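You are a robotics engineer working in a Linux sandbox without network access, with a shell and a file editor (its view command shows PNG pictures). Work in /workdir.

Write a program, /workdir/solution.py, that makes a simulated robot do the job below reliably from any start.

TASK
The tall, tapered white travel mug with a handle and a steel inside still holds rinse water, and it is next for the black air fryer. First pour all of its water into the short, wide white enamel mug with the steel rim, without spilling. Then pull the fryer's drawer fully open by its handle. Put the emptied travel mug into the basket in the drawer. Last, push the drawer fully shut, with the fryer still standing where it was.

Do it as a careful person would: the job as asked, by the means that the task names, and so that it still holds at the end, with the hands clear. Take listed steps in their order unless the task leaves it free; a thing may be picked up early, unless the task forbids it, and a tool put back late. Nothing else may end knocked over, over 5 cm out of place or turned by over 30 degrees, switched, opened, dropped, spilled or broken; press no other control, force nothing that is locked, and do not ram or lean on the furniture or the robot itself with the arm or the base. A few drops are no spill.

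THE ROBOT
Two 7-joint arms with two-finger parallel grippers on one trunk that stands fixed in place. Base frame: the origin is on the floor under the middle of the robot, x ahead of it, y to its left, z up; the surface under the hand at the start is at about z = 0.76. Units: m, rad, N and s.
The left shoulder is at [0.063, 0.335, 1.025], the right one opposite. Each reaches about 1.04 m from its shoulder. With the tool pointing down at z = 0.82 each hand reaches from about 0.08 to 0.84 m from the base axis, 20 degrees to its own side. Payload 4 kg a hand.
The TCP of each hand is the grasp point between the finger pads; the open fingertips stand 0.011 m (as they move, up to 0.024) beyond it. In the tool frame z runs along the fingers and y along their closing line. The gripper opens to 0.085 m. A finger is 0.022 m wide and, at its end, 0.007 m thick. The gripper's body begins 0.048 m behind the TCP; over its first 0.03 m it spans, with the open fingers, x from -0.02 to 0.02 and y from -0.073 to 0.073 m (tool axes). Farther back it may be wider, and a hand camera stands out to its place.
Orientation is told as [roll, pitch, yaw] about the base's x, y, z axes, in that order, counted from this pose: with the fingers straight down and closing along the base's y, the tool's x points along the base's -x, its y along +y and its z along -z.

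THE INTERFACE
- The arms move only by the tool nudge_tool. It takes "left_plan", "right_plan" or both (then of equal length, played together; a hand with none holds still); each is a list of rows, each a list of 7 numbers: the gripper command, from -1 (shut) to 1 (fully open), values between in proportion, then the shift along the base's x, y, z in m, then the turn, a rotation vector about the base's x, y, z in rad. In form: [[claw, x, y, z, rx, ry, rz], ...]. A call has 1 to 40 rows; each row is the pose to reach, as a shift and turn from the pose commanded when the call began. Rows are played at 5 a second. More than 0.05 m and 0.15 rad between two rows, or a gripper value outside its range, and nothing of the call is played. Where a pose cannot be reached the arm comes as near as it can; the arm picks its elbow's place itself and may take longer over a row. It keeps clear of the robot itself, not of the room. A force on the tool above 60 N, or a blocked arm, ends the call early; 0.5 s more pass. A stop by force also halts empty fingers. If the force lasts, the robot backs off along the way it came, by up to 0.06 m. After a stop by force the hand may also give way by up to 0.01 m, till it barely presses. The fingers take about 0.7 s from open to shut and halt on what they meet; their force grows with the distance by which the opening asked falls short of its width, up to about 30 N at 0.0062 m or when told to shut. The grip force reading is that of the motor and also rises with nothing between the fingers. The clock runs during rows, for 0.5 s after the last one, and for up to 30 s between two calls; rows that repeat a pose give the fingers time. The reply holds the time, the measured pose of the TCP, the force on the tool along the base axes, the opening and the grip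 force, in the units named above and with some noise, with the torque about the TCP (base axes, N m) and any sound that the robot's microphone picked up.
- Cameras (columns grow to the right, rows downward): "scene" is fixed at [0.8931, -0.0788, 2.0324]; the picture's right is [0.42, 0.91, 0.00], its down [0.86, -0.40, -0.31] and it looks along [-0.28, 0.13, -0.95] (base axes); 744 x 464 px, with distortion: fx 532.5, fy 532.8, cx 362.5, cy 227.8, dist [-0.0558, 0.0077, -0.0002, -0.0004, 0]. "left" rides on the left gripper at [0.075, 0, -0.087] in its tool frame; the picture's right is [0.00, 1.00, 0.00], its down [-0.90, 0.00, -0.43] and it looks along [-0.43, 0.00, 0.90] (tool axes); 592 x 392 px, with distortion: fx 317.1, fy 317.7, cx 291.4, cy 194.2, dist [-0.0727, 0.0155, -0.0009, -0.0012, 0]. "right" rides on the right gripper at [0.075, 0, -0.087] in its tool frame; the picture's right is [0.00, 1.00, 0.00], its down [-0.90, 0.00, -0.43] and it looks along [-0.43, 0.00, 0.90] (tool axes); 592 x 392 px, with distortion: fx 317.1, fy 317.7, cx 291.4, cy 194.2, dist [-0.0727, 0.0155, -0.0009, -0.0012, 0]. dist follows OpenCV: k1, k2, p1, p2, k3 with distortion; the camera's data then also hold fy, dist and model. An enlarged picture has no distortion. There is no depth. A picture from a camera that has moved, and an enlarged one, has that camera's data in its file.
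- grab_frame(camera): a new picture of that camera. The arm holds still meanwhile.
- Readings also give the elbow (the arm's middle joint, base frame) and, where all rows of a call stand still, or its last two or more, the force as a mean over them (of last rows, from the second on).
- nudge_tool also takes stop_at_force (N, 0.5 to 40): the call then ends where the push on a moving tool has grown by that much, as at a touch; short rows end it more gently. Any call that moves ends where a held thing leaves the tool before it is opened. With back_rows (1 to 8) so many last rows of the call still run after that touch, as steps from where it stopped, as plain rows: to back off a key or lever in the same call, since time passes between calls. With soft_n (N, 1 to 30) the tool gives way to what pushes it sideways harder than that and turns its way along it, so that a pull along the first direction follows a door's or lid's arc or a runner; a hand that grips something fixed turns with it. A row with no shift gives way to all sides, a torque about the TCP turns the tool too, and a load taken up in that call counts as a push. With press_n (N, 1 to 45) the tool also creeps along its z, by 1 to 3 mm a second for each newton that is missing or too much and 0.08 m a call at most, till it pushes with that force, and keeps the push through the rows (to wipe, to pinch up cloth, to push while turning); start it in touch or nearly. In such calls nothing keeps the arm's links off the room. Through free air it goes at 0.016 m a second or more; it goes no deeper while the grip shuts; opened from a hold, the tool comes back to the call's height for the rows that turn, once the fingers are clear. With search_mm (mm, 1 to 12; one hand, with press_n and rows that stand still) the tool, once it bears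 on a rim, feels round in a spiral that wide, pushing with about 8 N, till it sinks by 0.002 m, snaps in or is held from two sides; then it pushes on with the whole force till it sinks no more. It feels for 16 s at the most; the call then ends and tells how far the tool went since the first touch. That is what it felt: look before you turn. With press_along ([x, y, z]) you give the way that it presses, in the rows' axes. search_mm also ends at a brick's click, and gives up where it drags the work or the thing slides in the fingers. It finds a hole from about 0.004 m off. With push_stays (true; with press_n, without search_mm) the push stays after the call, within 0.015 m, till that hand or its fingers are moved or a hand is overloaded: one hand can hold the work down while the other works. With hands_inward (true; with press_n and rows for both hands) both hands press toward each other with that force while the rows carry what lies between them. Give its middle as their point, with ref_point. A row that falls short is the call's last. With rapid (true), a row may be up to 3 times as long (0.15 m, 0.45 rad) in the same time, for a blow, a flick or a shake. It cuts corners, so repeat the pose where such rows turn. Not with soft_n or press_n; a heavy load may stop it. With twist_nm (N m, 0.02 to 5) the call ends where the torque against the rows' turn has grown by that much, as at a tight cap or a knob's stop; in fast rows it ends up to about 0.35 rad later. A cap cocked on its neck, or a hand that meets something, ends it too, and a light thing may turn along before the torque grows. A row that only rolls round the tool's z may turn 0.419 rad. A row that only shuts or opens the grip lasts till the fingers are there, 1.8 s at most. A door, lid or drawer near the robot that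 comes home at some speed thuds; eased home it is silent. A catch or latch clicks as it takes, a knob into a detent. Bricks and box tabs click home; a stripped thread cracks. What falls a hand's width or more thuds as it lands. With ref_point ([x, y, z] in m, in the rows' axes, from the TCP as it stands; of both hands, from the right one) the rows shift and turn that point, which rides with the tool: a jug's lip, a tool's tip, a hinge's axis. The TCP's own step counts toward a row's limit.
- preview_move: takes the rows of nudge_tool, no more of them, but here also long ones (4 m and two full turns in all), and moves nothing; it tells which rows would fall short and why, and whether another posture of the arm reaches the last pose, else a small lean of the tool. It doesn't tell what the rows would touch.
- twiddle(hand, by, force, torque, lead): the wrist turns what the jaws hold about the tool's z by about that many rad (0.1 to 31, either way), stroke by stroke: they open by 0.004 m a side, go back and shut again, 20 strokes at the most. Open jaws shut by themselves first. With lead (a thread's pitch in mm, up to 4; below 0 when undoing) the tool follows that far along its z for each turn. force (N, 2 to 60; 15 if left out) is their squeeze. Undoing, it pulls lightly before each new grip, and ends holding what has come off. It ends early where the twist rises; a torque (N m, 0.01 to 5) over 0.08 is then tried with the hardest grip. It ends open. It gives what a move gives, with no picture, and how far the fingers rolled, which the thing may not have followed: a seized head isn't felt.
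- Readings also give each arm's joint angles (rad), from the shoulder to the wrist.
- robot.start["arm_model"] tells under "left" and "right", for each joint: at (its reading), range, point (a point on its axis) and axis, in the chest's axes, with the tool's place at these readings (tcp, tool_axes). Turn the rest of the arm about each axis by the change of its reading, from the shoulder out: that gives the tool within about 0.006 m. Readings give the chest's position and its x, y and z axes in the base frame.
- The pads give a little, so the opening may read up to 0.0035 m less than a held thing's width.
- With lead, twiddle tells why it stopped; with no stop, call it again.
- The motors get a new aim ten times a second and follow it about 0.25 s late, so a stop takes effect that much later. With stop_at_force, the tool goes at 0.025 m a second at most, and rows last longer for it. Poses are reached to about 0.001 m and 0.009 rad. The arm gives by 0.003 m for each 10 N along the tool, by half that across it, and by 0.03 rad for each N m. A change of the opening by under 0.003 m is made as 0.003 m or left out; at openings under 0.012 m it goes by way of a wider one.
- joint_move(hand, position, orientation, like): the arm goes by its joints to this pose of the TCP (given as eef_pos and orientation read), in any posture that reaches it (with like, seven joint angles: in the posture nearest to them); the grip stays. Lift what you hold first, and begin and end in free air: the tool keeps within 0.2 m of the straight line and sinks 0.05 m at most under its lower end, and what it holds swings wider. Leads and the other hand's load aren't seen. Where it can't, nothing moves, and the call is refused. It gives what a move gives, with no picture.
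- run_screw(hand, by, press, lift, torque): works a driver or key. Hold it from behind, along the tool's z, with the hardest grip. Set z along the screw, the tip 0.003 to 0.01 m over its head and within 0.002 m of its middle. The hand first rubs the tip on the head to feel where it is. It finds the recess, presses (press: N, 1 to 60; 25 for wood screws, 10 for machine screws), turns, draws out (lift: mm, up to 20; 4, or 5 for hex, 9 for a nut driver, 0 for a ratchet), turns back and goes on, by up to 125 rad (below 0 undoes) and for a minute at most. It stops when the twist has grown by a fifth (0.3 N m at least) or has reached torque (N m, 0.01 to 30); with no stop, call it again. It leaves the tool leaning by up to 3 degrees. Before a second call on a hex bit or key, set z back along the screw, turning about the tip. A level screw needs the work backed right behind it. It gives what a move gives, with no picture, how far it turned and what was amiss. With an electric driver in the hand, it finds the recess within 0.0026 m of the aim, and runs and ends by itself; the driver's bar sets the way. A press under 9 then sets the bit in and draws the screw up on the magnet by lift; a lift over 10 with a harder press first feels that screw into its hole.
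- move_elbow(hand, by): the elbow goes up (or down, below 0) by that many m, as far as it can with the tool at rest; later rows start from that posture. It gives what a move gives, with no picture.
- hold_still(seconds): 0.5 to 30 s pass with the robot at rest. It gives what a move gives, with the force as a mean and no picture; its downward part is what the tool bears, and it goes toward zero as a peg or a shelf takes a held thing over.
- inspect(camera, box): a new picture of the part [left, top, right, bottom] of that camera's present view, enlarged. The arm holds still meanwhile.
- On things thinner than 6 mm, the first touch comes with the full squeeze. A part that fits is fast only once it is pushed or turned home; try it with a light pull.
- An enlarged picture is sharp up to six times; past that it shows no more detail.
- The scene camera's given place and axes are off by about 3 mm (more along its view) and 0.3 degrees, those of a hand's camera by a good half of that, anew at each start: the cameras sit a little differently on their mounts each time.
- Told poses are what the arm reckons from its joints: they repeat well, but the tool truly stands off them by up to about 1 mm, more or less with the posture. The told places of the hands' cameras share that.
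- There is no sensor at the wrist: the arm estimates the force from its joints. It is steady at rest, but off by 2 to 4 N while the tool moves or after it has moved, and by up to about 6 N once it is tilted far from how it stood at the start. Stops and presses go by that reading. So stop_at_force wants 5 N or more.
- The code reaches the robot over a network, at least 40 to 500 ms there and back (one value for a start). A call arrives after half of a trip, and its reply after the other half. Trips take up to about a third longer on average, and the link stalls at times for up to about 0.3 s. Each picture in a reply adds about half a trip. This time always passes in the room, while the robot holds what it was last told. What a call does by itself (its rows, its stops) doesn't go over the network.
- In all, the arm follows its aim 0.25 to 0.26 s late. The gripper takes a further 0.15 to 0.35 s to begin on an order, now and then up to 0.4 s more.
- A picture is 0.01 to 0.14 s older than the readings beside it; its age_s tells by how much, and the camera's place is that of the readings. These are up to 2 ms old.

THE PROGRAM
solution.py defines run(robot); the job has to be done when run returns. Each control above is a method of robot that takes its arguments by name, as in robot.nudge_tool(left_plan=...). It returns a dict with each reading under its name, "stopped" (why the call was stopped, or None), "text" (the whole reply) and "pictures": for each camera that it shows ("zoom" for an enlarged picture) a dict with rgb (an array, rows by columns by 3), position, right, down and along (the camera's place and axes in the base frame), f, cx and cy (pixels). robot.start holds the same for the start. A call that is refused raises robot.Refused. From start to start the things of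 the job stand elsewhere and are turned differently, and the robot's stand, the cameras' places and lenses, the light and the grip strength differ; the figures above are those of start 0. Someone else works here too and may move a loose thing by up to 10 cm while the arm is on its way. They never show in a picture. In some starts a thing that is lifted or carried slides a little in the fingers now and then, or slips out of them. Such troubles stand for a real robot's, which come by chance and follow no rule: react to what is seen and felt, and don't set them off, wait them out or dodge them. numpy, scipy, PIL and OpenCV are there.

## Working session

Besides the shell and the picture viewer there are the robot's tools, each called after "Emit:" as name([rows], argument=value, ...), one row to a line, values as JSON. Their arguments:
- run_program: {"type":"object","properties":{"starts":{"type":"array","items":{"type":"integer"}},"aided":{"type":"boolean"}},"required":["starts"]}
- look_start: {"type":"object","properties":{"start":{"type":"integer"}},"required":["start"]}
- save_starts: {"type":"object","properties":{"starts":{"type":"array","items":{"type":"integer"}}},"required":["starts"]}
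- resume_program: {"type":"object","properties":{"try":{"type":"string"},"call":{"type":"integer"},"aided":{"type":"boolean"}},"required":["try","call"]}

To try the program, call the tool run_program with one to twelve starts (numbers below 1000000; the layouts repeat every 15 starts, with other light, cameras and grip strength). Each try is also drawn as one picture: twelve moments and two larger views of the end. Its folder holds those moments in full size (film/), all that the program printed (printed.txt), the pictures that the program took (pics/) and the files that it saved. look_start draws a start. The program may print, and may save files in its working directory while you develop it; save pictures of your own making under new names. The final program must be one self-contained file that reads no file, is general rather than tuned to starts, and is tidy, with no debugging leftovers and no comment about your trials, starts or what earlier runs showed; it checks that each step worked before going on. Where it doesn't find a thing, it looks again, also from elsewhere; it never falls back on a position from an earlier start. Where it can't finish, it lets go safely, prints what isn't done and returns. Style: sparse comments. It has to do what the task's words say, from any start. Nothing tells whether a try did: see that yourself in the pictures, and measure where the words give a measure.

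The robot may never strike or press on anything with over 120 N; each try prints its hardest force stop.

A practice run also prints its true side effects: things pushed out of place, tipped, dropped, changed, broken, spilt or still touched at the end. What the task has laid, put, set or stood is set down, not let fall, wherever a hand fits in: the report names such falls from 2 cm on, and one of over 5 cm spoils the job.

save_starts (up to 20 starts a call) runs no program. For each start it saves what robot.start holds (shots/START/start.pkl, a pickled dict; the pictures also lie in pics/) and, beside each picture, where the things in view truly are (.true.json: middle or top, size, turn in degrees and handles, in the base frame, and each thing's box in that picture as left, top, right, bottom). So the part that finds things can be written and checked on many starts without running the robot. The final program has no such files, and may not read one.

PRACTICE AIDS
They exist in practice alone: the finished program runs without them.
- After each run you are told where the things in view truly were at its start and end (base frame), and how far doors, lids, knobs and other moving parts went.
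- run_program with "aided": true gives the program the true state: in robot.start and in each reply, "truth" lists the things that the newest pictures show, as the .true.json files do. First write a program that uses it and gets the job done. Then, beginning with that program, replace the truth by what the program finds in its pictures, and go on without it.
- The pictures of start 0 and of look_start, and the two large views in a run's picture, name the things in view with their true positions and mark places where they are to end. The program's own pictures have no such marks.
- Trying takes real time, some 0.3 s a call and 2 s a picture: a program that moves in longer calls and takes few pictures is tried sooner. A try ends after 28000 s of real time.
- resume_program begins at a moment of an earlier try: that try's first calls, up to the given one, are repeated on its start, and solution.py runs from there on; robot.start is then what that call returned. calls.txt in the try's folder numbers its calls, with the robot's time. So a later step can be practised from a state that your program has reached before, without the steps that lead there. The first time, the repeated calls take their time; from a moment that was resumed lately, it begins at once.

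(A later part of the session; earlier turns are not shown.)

```bash
cd /workdir; ls dev; cat dev/a_core.py
```

```text
a_core.py
b_see.py
base.py
c_body.py
d_aided.py
e1.py
e10.py
e2.py
e3.py
e4.py
e5.py
e6.py
e7.py
e8.py
e9.py
e_head.py
kin.py
lg.sh
old_body.py
old_core.py
plan0.py
plan1.py
planlib.py
sheet.py
t_plan.py
t_plan2.py
t_plan3.py
t_plan4.py
t_see.py
t_see2.py
tri.py
"""Pour the travel mug into the enamel mug, then shut it in the air fryer's basket."""
import itertools

import cv2
import numpy as np
from scipy import ndimage, signal
from scipy.spatial.transform import Rotation

rad = np.radians
UP = np.array([0.0, 0.0, 1.0])
OTHER = {"left": "right", "right": "left"}
TOOL_DOWN = np.diag([-1.0, 1.0, -1.0])
CAMERA_IN_TOOL = np.array([0.075, 0.0, -0.087])
CAMERA_LEAN = np.arcsin(0.43)
POLE = np.array([[-0.05, 0.0, z] for z in np.arange(0.8, 1.65, 0.07)])
SWIVELS = rad([-60, -40, -20, 0, 20, 40, 60])
TABLE = 0.76

# "Mug" is the travel mug and "cup" the enamel one; each is placed by the middle of its rim.
MUG_HEIGHT, MUG_RADIUS, CUP_HEIGHT = 0.124, 0.042, 0.078
HOVER, CARRY = 0.13, 0.1
FULL_TILT = rad(106)

# The fryer is placed by its red button; lengths count outward along the drawer, heights from the table.
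BUTTON_HEIGHT, GRIP_HEIGHT, BASKET_FLOOR, BASKET_RIM = 0.193, 0.141, 0.046, 0.177
BUTTON_TO_GRIP, BUTTON_TO_BASKET, DRAWER_TRAVEL = 0.036, -0.159, 0.235


class Failed(Exception):
    pass


# ---------------------------------------------------------------- geometry

def unit(v):
    v = np.asarray(v, float)
    return v / np.linalg.norm(v, axis=-1, keepdims=True)


def dist(a, b):
    return np.linalg.norm(np.subtract(a, b), axis=-1)


def wrap(a):
    return (a + np.pi) % (2 * np.pi) - np.pi


def heading(a):
    a = np.asarray(a, float)
    return np.stack([np.cos(a), np.sin(a), 0 * a], -1)


def bearing(v):
    return np.arctan2(v[..., 1], v[..., 0])


def about(axis, angle):
    return Rotation.from_rotvec(np.asarray(axis, float) * np.asarray(angle, float)[..., None]).as_matrix()


def apply(R, v):
    return np.einsum("...ij,...j->...i", R, v)


def inverse(R):
    return np.swapaxes(R, -1, -2)


def turn_between(Ra, Rb):
    return Rotation.from_matrix(Rb @ Ra.T).as_rotvec()


def leaning(yaw, lean):
    """Tool axes with the fingers `lean` from straight down toward `yaw`, the camera on top."""
    return about(UP, yaw) @ about([0, 1, 0], np.pi - np.asarray(lean)) @ np.diag([-1.0, -1.0, 1.0])


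def between(a, b, step, turn):
    """Poses from a (left out) to b, at most `step` and `turn` apart."""
    spin = turn_between(a[1], b[1])
    n = int(max(1, np.ceil(dist(a[0], b[0]) / step), np.ceil(np.linalg.norm(spin) / turn)))
    return [(a[0] + (b[0] - a[0]) * t, Rotation.from_rotvec(spin * t).as_matrix() @ a[1])
            for t in np.arange(1, n + 1) / n]


# ---------------------------------------------------------------- arm model

class Arm:
    """Kinematics of one arm, for many postures at once."""

    def __init__(self, model, chest):
        self.at, self.range = np.array(model["at"]), np.array(model["range"])
        self.point, self.axis = np.array(model["point"]) + chest, unit(model["axis"])
        self.tcp, self.axes = np.array(model["tcp"]) + chest, np.array(model["tool_axes"]).T
        self.skew = np.array([np.cross(np.eye(3), a) for a in self.axis])
        tip, R, joints, axes = (x[0] for x in self.forward(np.zeros((1, 7))))
        self.upright, self.sign, self.shoulder = R, np.sign(axes.sum(1)), joints[1]
        self.upper, self.fore, self.hand = np.diff([joints[1, 2], joints[3, 2], joints[5, 2], tip[2]])
        self.column = self.shoulder - np.outer([0.0, 0.08, 0.16], UP)

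    def forward(self, q):
        R, shift = np.broadcast_to(np.eye(3), (len(q), 3, 3)), 0.0
        joints, axes = [], []
        for i, K in enumerate(self.skew):
            joints.append(R @ self.point[i] + shift)
            axes.append(R @ self.axis[i])
            d = (q[:, i] - self.at[i])[:, None, None]
            R = R @ (np.eye(3) + np.sin(d) * K + (1 - np.cos(d)) * (K @ K))
            shift = joints[-1] - R @ self.point[i]
        return R @ self.tcp + shift, R @ self.axes, np.stack(joints, 1), np.stack(axes, 1)

    def follow(self, q, p, R, rounds=2):
        """The postures nearest to q that reach the poses, and how far they miss."""
        for k in range(rounds + 1):
            tip, now, joints, axes = self.forward(q)
            error = np.hstack([p - tip, 0.15 * np.cross(inverse(now), inverse(R)).sum(1)])
            if k < rounds:
                Jt = np.concatenate([np.cross(axes, tip[:, None] - joints), 0.3 * axes], 2)
                step = Jt @ np.linalg.solve(inverse(Jt) @ Jt + 1e-4 * np.eye(6), error[..., None])
                q = np.clip(q + step[..., 0], *self.range.T)
        return q, np.linalg.norm(error, axis=1)

    def posture(self, p, R, swivel, flip):
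        """Postures with the elbow `swivel` from straight up; `flip` picks the wrist's branch."""
        reach = p - self.hand * R[..., 2] - self.shoulder
        span = np.linalg.norm(reach, axis=-1, keepdims=True)
        along = np.broadcast_to(reach / span, (len(swivel), 3))
        side = unit(np.cross(UP, along))
        out = np.cross(along, side) * np.cos(swivel)[:, None] + side * np.sin(swivel)[:, None]
        c = np.clip((self.upper ** 2 + span ** 2 - self.fore ** 2) / (2 * self.upper * span), -1, 0.995)
        upper = along * c + out * np.sqrt(1 - c * c)
        q, F = [], np.eye(3)
        for link, other in ((upper, 0), (unit(reach - upper * self.upper), 0), (R[..., 2], flip)):
            v = apply(inverse(F), link)
            q += [wrap(bearing(v) + np.pi * other), np.arccos(np.clip(v[:, 2], -1, 1)) * (1 - 2 * other)]
            F = F @ about(UP, q[-2]) @ about([0, 1, 0], q[-1])
        q.append(bearing((inverse(F) @ R @ self.upright.T)[..., 0]))
        return self.follow(np.clip(np.stack(q, 1) * self.sign, *self.range.T), p, R, 5)[0]

    def body(self, q):
        """Points along the upper arm (4), the forearm (4) and the hand (4), then the camera."""
        tip, R, joints, _ = self.forward(q)
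        t = np.array([0.25, 0.5, 0.75, 1.0])[:, None]
        ends = [joints[:, 1], joints[:, 3], joints[:, 5], tip]
        links = [a[:, None] + (b - a)[:, None] * t for a, b in zip(ends, ends[1:])]
        return np.concatenate(links + [(tip + R @ CAMERA_IN_TOOL)[:, None]], 1)


def clearance(arm, q, others, fryer):
    """Room to spare in each posture: 1 is ample, below 0 is too little."""
    body = arm.body(q)
    beside = dist(body[:, 3:, :2], fryer[:2]) - 0.18
    return np.min([
        (np.minimum(q - arm.range[:, 0], arm.range[:, 1] - q).min(1) - 0.05) / 0.25,
        (dist(body[:, :, None], others).min((1, 2)) - 0.15) / 0.06,
        (dist(body[:, 7:, None], arm.column).min((1, 2)) - 0.15) / 0.06,
        (body[:, :9, 2].min(1) - TABLE - 0.14) / 0.04,
        np.maximum(beside, body[:, 3:, 2] - TABLE - 0.38).min(1) / 0.015,
    ], 0)


class Trial:
    """Plays many candidate motions on the arm model and keeps those with room to spare."""

    def __init__(self, arm, others, fryer, **known):
        self.arm, self.others, self.fryer = arm, np.vstack([POLE, others]), fryer
        self.data = {k: np.array([v], float) for k, v in dict(known, room=1, cost=0).items()}

    def __getitem__(self, name):
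        return self.data[name]

    def __setitem__(self, name, value):
        self.data[name] = value

    def keep(self, which):
        self.data = {k: v[which] for k, v in self.data.items()}
        if not len(self["room"]):
            raise Failed("the arm has no room for the motion")

    def branch(self, **choices):
        grid = np.array(list(itertools.product(*choices.values())), float)
        n = len(self["room"])
        self.keep(np.repeat(np.arange(n), len(grid)))
        self.data.update(zip(choices, np.tile(grid, (n, 1)).T))

    def begin(self, motion, step, swivels=SWIVELS):
        self.branch(swivel=swivels, flip=[0, 1])
        self["first"] = self["q"] = self.arm.posture(*motion(self, step), self["swivel"], self["flip"])
        self["cost"] = self["cost"] + 0.1 * np.abs(self["swivel"])
        self.go(motion, [step])

    def go(self, motion, steps):
        for step in steps:
            q, miss = self.arm.follow(self["q"], *motion(self, step))
            self["room"] = np.min([
                self["room"], clearance(self.arm, q, self.others, self.fryer), (q[:, 3] - 0.2) / 0.3,
                (0.004 - miss) / 0.003, (0.7 - np.abs(q - self["q"]).max(1)) / 0.35], 0)
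            self["q"] = q
            self.keep(self["room"] > 0)

    def ranked(self, count=1):
        score = self["room"] - self["cost"]
        return [dict({k: v[i] for k, v in self.data.items()}, score=score[i]) for i in np.argsort(-score)[:count]]


# ---------------------------------------------------------------- motions
# Each gives the tool's pose for one plan or a whole trial. The mug's x axis points away from its handle.

# The pads reach into the handle's loop, so that its top is clamped behind them.
HOOK = np.array([-0.057, 0.0, -0.037]), leaning(0.0, rad(10))


def tool_for(place, R):
    return place + apply(R, HOOK[0]), R @ HOOK[1]


def mug_in(tool):
    R = tool[1] @ HOOK[1].T
    return tool[0] - R @ HOOK[0], R


def holding(place, yaw, tilt=0.0):
    """The mug is tilted back toward its handle about its middle."""
    R = about(UP, yaw) @ about([0, -1, 0], tilt)
    return tool_for(place + MUG_HEIGHT / 2 * (R[..., 2] - UP), R)


def lifting(plan, rise):
    return holding(plan["place"] + rise * UP, plan["yaw"])


def carrying(plan, u):
    place = plan["start"] + (plan["goal"] - plan["start"]) * [u, u, min(1, 3 * u)]
    return holding(place, plan["yaw"] + u * plan["spin"], min(1, 3 * u) * plan["tilt"])


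def lowering(plan, u):
    place = plan["goal"] + u * (plan["end"] - plan["goal"])
    return holding(place, plan["yaw"] + plan["spin"], max(0, 1 - 1.1 * u) * plan["tilt"])


def tipping(plan, u):
    """Tilts the mug with the rim's point `lip` just over the cup's opening."""
    yaw, tilt = plan["yaw"] + plan["spin"] + u * plan["drift"], u * FULL_TILT
    way = heading(yaw + plan["lip"])
    R = about(np.cross(UP, way), tilt + 0 * yaw) @ about(UP, yaw)
    over = np.interp(tilt, rad([0, 15, 30, 45, 60, 75, 90]), [0.146, 0.127, 0.088, 0.054, 0.037, 0.027, 0.021])
    return tool_for(plan["cup"] - 0.011 * way + over * UP - MUG_RADIUS * apply(R, heading(plan["lip"])), R)


def pulling(plan, u):
    """From 0 to 1 the drawer comes out; below 0 the hand backs off its handle."""
    R = leaning(bearing(-plan["out"]), plan["lean"])
    return plan["grip"] + max(u, 0) * DRAWER_TRAVEL * plan["out"] + min(u, 0) * R[..., 2], R


def steps(count, first=0.0, last=1.0):
    return np.linspace(first, last, count + 1)[1:]


def try_taking(trial):
    trial.begin(lifting, HOVER)
    trial.go(lifting, [0.06, 0.0, 0.05, CARRY])
    trial["start"] = trial["place"] + CARRY * UP
    return trial


def try_carrying(trial, tilt=0.0):
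    trial.branch(turns=[-1, 0, 1], tilt=[tilt])
    trial["spin"] = wrap(trial["aim"] - trial["yaw"]) + 2 * np.pi * trial["turns"]
    trial["cost"] = trial["cost"] + 0.04 * np.abs(trial["spin"])
    trial.keep(np.abs(trial["spin"]) < 4.3)
    trial.go(carrying, steps(18))
    return trial


def try_pouring(trial, cup):
    trial.branch(aim=rad(np.arange(0, 360, 20)))
    trial["cup"] = np.tile(cup, (len(trial["aim"]), 1))
    trial["goal"] = cup - 0.053 * heading(trial["aim"]) + 0.146 * UP
    try_carrying(trial)
    trial.branch(lip=rad([-60, -30, 0, 30, 60]), drift=rad([-40, 0, 40]))
    trial["cost"] = trial["cost"] + 0.15 * np.abs(trial["lip"]) + 0.1 * np.abs(trial["drift"])
    trial.go(tipping, np.linspace(0, 1, 13))
    return trial


def try_loading(trial, basket):
    trial.branch(aim=bearing(basket - trial.arm.shoulder) + rad([-20, 0, 20]))
    trial["end"] = basket + 0.013 * heading(trial["aim"]) + MUG_HEIGHT * UP
    trial["goal"] = trial["end"] + (BASKET_RIM - BASKET_FLOOR + 0.035) * UP
    try_carrying(trial, rad(20))
    trial.go(lowering, steps(5))
    return trial
```

```bash
cd /workdir; cat dev/b_see.py; echo ------; cat dev/c_body.py; echo -----; cat dev/t_see.py; echo -----; cat dev/t_see2.py
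```

```text
# ---------------------------------------------------------------- seeing

MUG_RIM, CUP_RIM = 0.0403, 0.0437
# The middle line of the mug's handle (from the axis, from the rim) and half its width.
STRAP = np.array([[0.046, -0.015], [0.06, -0.014], [0.07, -0.018], [0.076, -0.029], [0.077, -0.042], [0.071, -0.062]])
STRAP_HALF_WIDTH = 0.008
# The fryer's two dials: outward from the button, height over the table.
DIALS, DIAL_RADIUS, DIAL_SLOPE = [(-0.069, 0.28), (-0.12, 0.3)], 0.021, rad(22)


class View:
    """One picture, read at places in the base frame."""

    def __init__(self, picture):
        self.rgb = picture["rgb"].astype(np.float32)
        self.grey = np.log(self.rgb.mean(2) + 15)
        self.eye = np.array(picture["position"])
        self.axes = np.array([picture["right"], picture["down"], picture["along"]])
        self.focal = np.array([picture["f"], picture.get("fy", picture["f"])])
        self.middle = np.array([picture["cx"], picture["cy"]])
        self.lens = np.array(picture.get("dist", np.zeros(5)), float)

    def pixels(self, places):
        local = (places - self.eye) @ self.axes.T
        xy = local[..., :2] / np.maximum(local[..., 2:], 1e-3)
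        r2, (k1, k2, p1, p2) = (xy ** 2).sum(-1, keepdims=True), self.lens[:4]
        bent = xy * (1 + k1 * r2 + k2 * r2 ** 2 + 2 * (xy @ [p2, p1])[..., None]) + r2 * [p2, p1]
        return self.middle + self.focal * bent

    def read(self, places, blur, image=None):
        """The picture at the places, smoothed over `blur` metres; NaN outside it."""
        image = self.grey if image is None else image
        away = np.median(dist(places, self.eye))
        image = cv2.GaussianBlur(image, (0, 0), max(0.5, blur * self.focal[0] / away))
        return ndimage.map_coordinates(image, np.moveaxis(self.pixels(places), -1, 0)[::-1], order=1, cval=np.nan)

    def box(self, place, half):
        """The part of the picture round a place, or None if that is out of view."""
        middle, size = self.pixels(place), np.array(self.grey.shape[::-1])
        if (middle < 0).any() or (middle > size).any():
            return None
        span = half * self.focal[0] / ((place - self.eye) @ self.axes[2])
        return np.clip([middle - span, middle + span], 0, size).astype(int).ravel().tolist()


def level_grid(low, high, step, z):
    axes = [np.arange(a, b, step) for a, b in zip(low, high)]
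    return np.stack(np.meshgrid(*axes, [z], indexing="ij"), -1)[:, :, 0]


def ring_guesses(view, z, radius):
    """Places at height z round which the picture shows a ring of that radius, best first."""
    grid = level_grid([0.1, -0.7], [1.0, 0.7], 0.002, z)
    dx, dy = np.gradient(view.read(grid, 0.001))
    slope = np.nan_to_num(dx + 1j * dy)
    offset = np.add.outer(np.arange(-25, 26), 1j * np.arange(-25, 26)) * 0.002
    band = np.exp(-0.5 * ((np.abs(offset) - radius) / 0.0018) ** 2)
    kernel = band * np.exp(-2j * np.angle(offset)) / band.sum()
    score = signal.fftconvolve(slope ** 2 / (np.abs(slope) ** 2 + 0.04 ** 2), kernel, "same").real
    peaks = (score == ndimage.maximum_filter(score, 21)) & (score > 0.2)
    return grid[peaks][np.argsort(-score[peaks])[:3]]


def fit_rim(view, place, size, R=np.eye(3), reach=0.009):
    """Fits a steel rim near `place`, square to R's z axis.

    Gives its middle in that plane, how far beyond the plane its size puts it, the share of it
    that was seen, and the brightness of its inside and of the rim itself against the outside."""
    rays = heading(np.arange(120) * np.pi / 60) @ R.T
    radius = size
    for span in (reach, 0.005, 0.003):
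        radii = radius + np.arange(-span, span, 0.0002)
        slope = np.abs(np.gradient(view.read(place + rays[:, None] * radii[:, None], 0.0002), axis=1))
        ridge = ndimage.gaussian_filter1d(np.nan_to_num(slope / (slope + 0.03)), 5, axis=1, mode="constant")
        found, sharp = radii[ridge.argmax(1)], ridge.max(1) > 0.2
        if sharp.sum() < 30:
            return None
        A, r = np.column_stack([rays @ R[:, :2], np.ones(120)])[sharp], found[sharp]
        triples = np.random.default_rng(0).integers(len(r), size=(200, 3))
        fits = apply(np.linalg.pinv(A[triples]), r[triples])
        fit = fits[np.minimum(np.abs(fits @ A.T - r), 0.0012).sum(1).argmin()]
        for _ in range(2):
            good = np.abs(A @ fit - r) < 0.0012
            fit = np.linalg.lstsq(A[good], r[good], rcond=None)[0]
        place, radius = place + R[:, :2] @ fit[:2], fit[2]
        if abs(radius / size - 1) > 0.3:
            return None
    bands = view.read(place + rays[sharp][good][:, None] * (radius + np.array([[-0.006], [0.0], [0.006]])), 0.0007)
    inside, rim, outside = np.median(np.nan_to_num(bands), 0)
    beyond = (size / radius - 1) * ((view.eye - place) @ R[:, 2])
    return dict(place=place, beyond=beyond, share=good.sum() / 120, inside=inside - outside, rim=rim - inside)


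def handle_scores(view, mug, yaws):
    """How well the picture shows both side edges of the mug's handle, for each yaw of the mug."""
    line = np.column_stack([np.interp(np.linspace(0, len(STRAP) - 1, 25), range(len(STRAP)), c) for c in STRAP.T])
    sides = np.array([-1.0, 1.0])[:, None, None]
    local = line @ [[-1, 0, 0], [0, 0, 1]] + sides * [0, STRAP_HALF_WIDTH, 0]
    edges = mug + apply(about(UP, yaws)[:, None, None], local)
    sight = unit(view.eye - edges)
    across = unit(np.cross(np.gradient(edges, axis=2), sight)) * 0.0012
    step = np.nan_to_num(view.read(edges + across, 0.0005) - view.read(edges - across, 0.0005))
    passing = edges[..., None, :] + sight[..., None, :] * np.arange(0.01, 0.14, 0.01)[:, None] - mug
    hidden = ((np.hypot(passing[..., 0], passing[..., 1]) < MUG_RADIUS) & (passing[..., 2] < 0.003)).any(-1)
    step = ndimage.uniform_filter1d(step / (np.abs(step) + 0.05) * ~hidden, 7, axis=2)
    return np.sqrt(np.abs(step).mean(2).prod(1))


def find_button(view):
    """The middle of the small red patch on black at the button's height, or None."""
    grid = level_grid([0.3, -0.7], [1.1, 0.7], 0.001, TABLE + BUTTON_HEIGHT)
    red, green, blue = np.moveaxis(view.rgb + 15, 2, 0)
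    redness = np.nan_to_num(view.read(grid, 0.0005, (red - np.maximum(green, blue)) / red * (red > 80)))
    grey = view.read(grid, 0.001)
    labels, count = ndimage.label(redness > 0.3)
    best, least = None, 0.0
    for label, part in enumerate(ndimage.find_objects(labels), 1):
        patch = labels[part] == label
        if 150 < patch.sum() < 700:
            place = grid[part][patch].mean(0)
            around = view.read(place + 0.024 * heading(np.arange(40) * np.pi / 20), 0.001)
            darkness = np.percentile(np.nan_to_num(around, nan=9), 40) - np.nanpercentile(grey[::9, ::9], 80)
            if darkness < min(least, -0.7):
                best, least = place, darkness
    return best


def fryer_axis(view, button):
    """The way out of the drawer, from the two dark dials in line with the button, and how clear they are."""
    yaws = rad(np.arange(0, 360, 0.25))
    ring = heading(np.arange(24) * np.pi / 12) @ about([0, 1, 0], DIAL_SLOPE).T
    local = np.array([[[out, 0, z - BUTTON_HEIGHT] + ring * (DIAL_RADIUS + d) for out, z in DIALS]
                      for d in (-0.002, 0.002)])
    grey = view.read(button + apply(about(UP, yaws)[:, None, None, None], local), 0.0012)
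    score = np.nan_to_num(np.tanh(grey[:, 1] - grey[:, 0])).mean((1, 2))
    return heading(yaws[score.argmax()]), score.max()
------


# ---------------------------------------------------------------- the robot

class Body:
    """The robot's controls in absolute poses."""

    def __init__(self, robot):
        self.robot, self.now = robot, robot.start
        chest = np.array(robot.start["chest position"])
        self.arms = {h: Arm(m, chest) for h, m in robot.start["arm_model"].items()}
        self.claw = dict.fromkeys(OTHER, 1.0)

    def pose(self, hand):
        turn = Rotation.from_euler("xyz", self.now[hand + "_orientation"]).as_matrix()
        return np.array(self.now[hand + "_eef_pos"]), turn @ TOOL_DOWN

    def joints(self, hand):
        return np.array(self.now[hand + "_joint angles"])

    def opening(self, hand):
        return self.now[hand + "_gripper_width"]

    def points(self, hand):
        arm = self.arms[hand]
        return np.vstack([arm.column, arm.body(self.joints(hand)[None])[0]])

    def rows(self, hand, poses):
        p0, R0 = self.pose(hand)
        return [[self.claw[hand], *map(float, p - p0), *map(float, turn_between(R0, R))] for p, R in poses]

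    def play(self, hand, poses, **options):
        """Moves through the poses; False where the move was stopped or fell short."""
        dense = []
        for pose in poses:
            dense += between(dense[-1] if dense else self.pose(hand), pose, 0.045, 0.13)
        while dense:
            spins = np.cumsum([0.0] + [np.linalg.norm(turn_between(a[1], b[1])) for a, b in zip(dense, dense[1:])])
            count = min(40, int(np.searchsorted(spins, 2.4)))
            part, dense = dense[:count], dense[count:]
            self.now = self.robot.nudge_tool(**{hand + "_plan": self.rows(hand, part)}, **options)
            if self.now["stopped"] or "out of reach" in self.now["text"]:
                return False
        return True

    def line(self, hand, pose, step=0.04, turn=0.12, **options):
        return self.play(hand, between(self.pose(hand), pose, step, turn), **options)

    def shift(self, hand, by, step=0.04, **options):
        p, R = self.pose(hand)
        return self.line(hand, (p + by, R), step, **options)

    def grip(self, hand, opening):
        self.claw[hand] = 2 * opening / 0.085 - 1
        self.now = self.robot.nudge_tool(**{hand + "_plan": [[self.claw[hand]] + [0.0] * 6]})

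    def jump(self, hand, q):
        """Goes to the posture by the joints; False where the robot finds no way."""
        p, R = (x[0] for x in self.arms[hand].forward(q[None])[:2])
        angles = Rotation.from_matrix(R @ TOOL_DOWN).as_euler("xyz")
        try:
            self.now = self.robot.joint_move(hand=hand, position=p.tolist(), orientation=angles.tolist(),
                                             like=q.tolist())
        except self.robot.Refused:
            return False
        return not self.now["stopped"]

    def wait(self, seconds):
        self.now = self.robot.hold_still(seconds=seconds)

    def picture(self, camera):
        return self.robot.grab_frame(camera=camera)["pictures"][camera]
-----
exec(open('t_plan4.py').read().split("if __name__")[0]); exec(open('b_see.py').read())
from PIL import Image
import glob
def load(p):
    d = json.load(open(p.replace('.png', '.json'))); d['rgb'] = np.array(Image.open(p).convert('RGB')); return View(d)
np.set_printoptions(precision=3, suppress=True)
def show(f, true):
    return '-' if f is None else '[e%.0f b%.0f s%.2f i%.2f r%.2f]' % (1000*dist(f['place'][:2], true[:2]), 1000*f['beyond'], f['share'], f['inside'], f['rim'])
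if __name__ == '__main__':
  for i in range(15):
    mug, ya, cup, yb, hd = truth(i)
    for cam in ('left', 'right'):
        v = load(f'../shots/{i}/pics/000_{cam}.png')
        print(i, cam[0], 'M', *[show(fit_rim(v, g), mug) for g in ring_guesses(v, mug[2])], 'C', *[show(fit_rim(v, g), cup) for g in ring_guesses(v, cup[2])])
-----
exec(open('t_see.py').read().split("if __name__ == '__main__':\n  for i")[0])
for i in range(13):
    mug, ya, cup, yb, hd = truth(i)
    d = f'../runs/012_start{i}' if i else '../runs/011_start0'
    z = sorted(glob.glob(d + '/pics/*zoom.png'))
    line = []
    for k, kind in ((0, 'M'), (4, 'M'), (1, 'C'), (3, 'C')):
        if k >= len(z): continue
        v = load(z[k]); P, r = (mug, MUG_RIM) if kind == 'M' else (cup, CUP_RIM)
        g = ring_guesses(v, P[2], r)
        f = fit_rim(v, g[0], r) if len(g) else None
        line.append(kind + show(f, P))
        if kind == 'M' and f:
            yaws = rad(np.arange(0, 360, 2.)); sc = handle_scores(v, f['place'], yaws); j = sc.argmax()
            line.append('h%.0f %.2f/%.2f' % (np.degrees(wrap(yaws[j] - ya - np.pi)), sc[j], sc[np.abs(wrap(yaws - yaws[j])) > 0.4].max()))
    print(i, *line)
for i in range(15):
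    mug, ya, cup, yb, hd = truth(i); B = hd - 0.036*out; B[2] = 0.953
    line = []
    for cam in ('scene', 'left', 'right'):
        v = load(f'../shots/{i}/pics/000_{cam}.png'); b = find_button(v)
        line.append('-' if b is None else str((1000*(b - B)[:2]).round()))
        if cam == 'scene' and b is not None:
            o, sc = fryer_axis(v, b); line.append('ax %.1f %.2f' % (np.degrees(bearing(o)) + 113.4, sc))
    if i < 13:
        v = load((f'../runs/012_start{i}' if i else '../runs/011_start0') + '/pics/007_zoom.png'); b = find_button(v)
        if b is not None: o, sc = fryer_axis(v, b); line.append('zoom %s ax %.1f %.2f' % ((1000*(b - B)[:2]).round(), np.degrees(bearing(o)) + 113.4, sc))
    print(i, *line)
```

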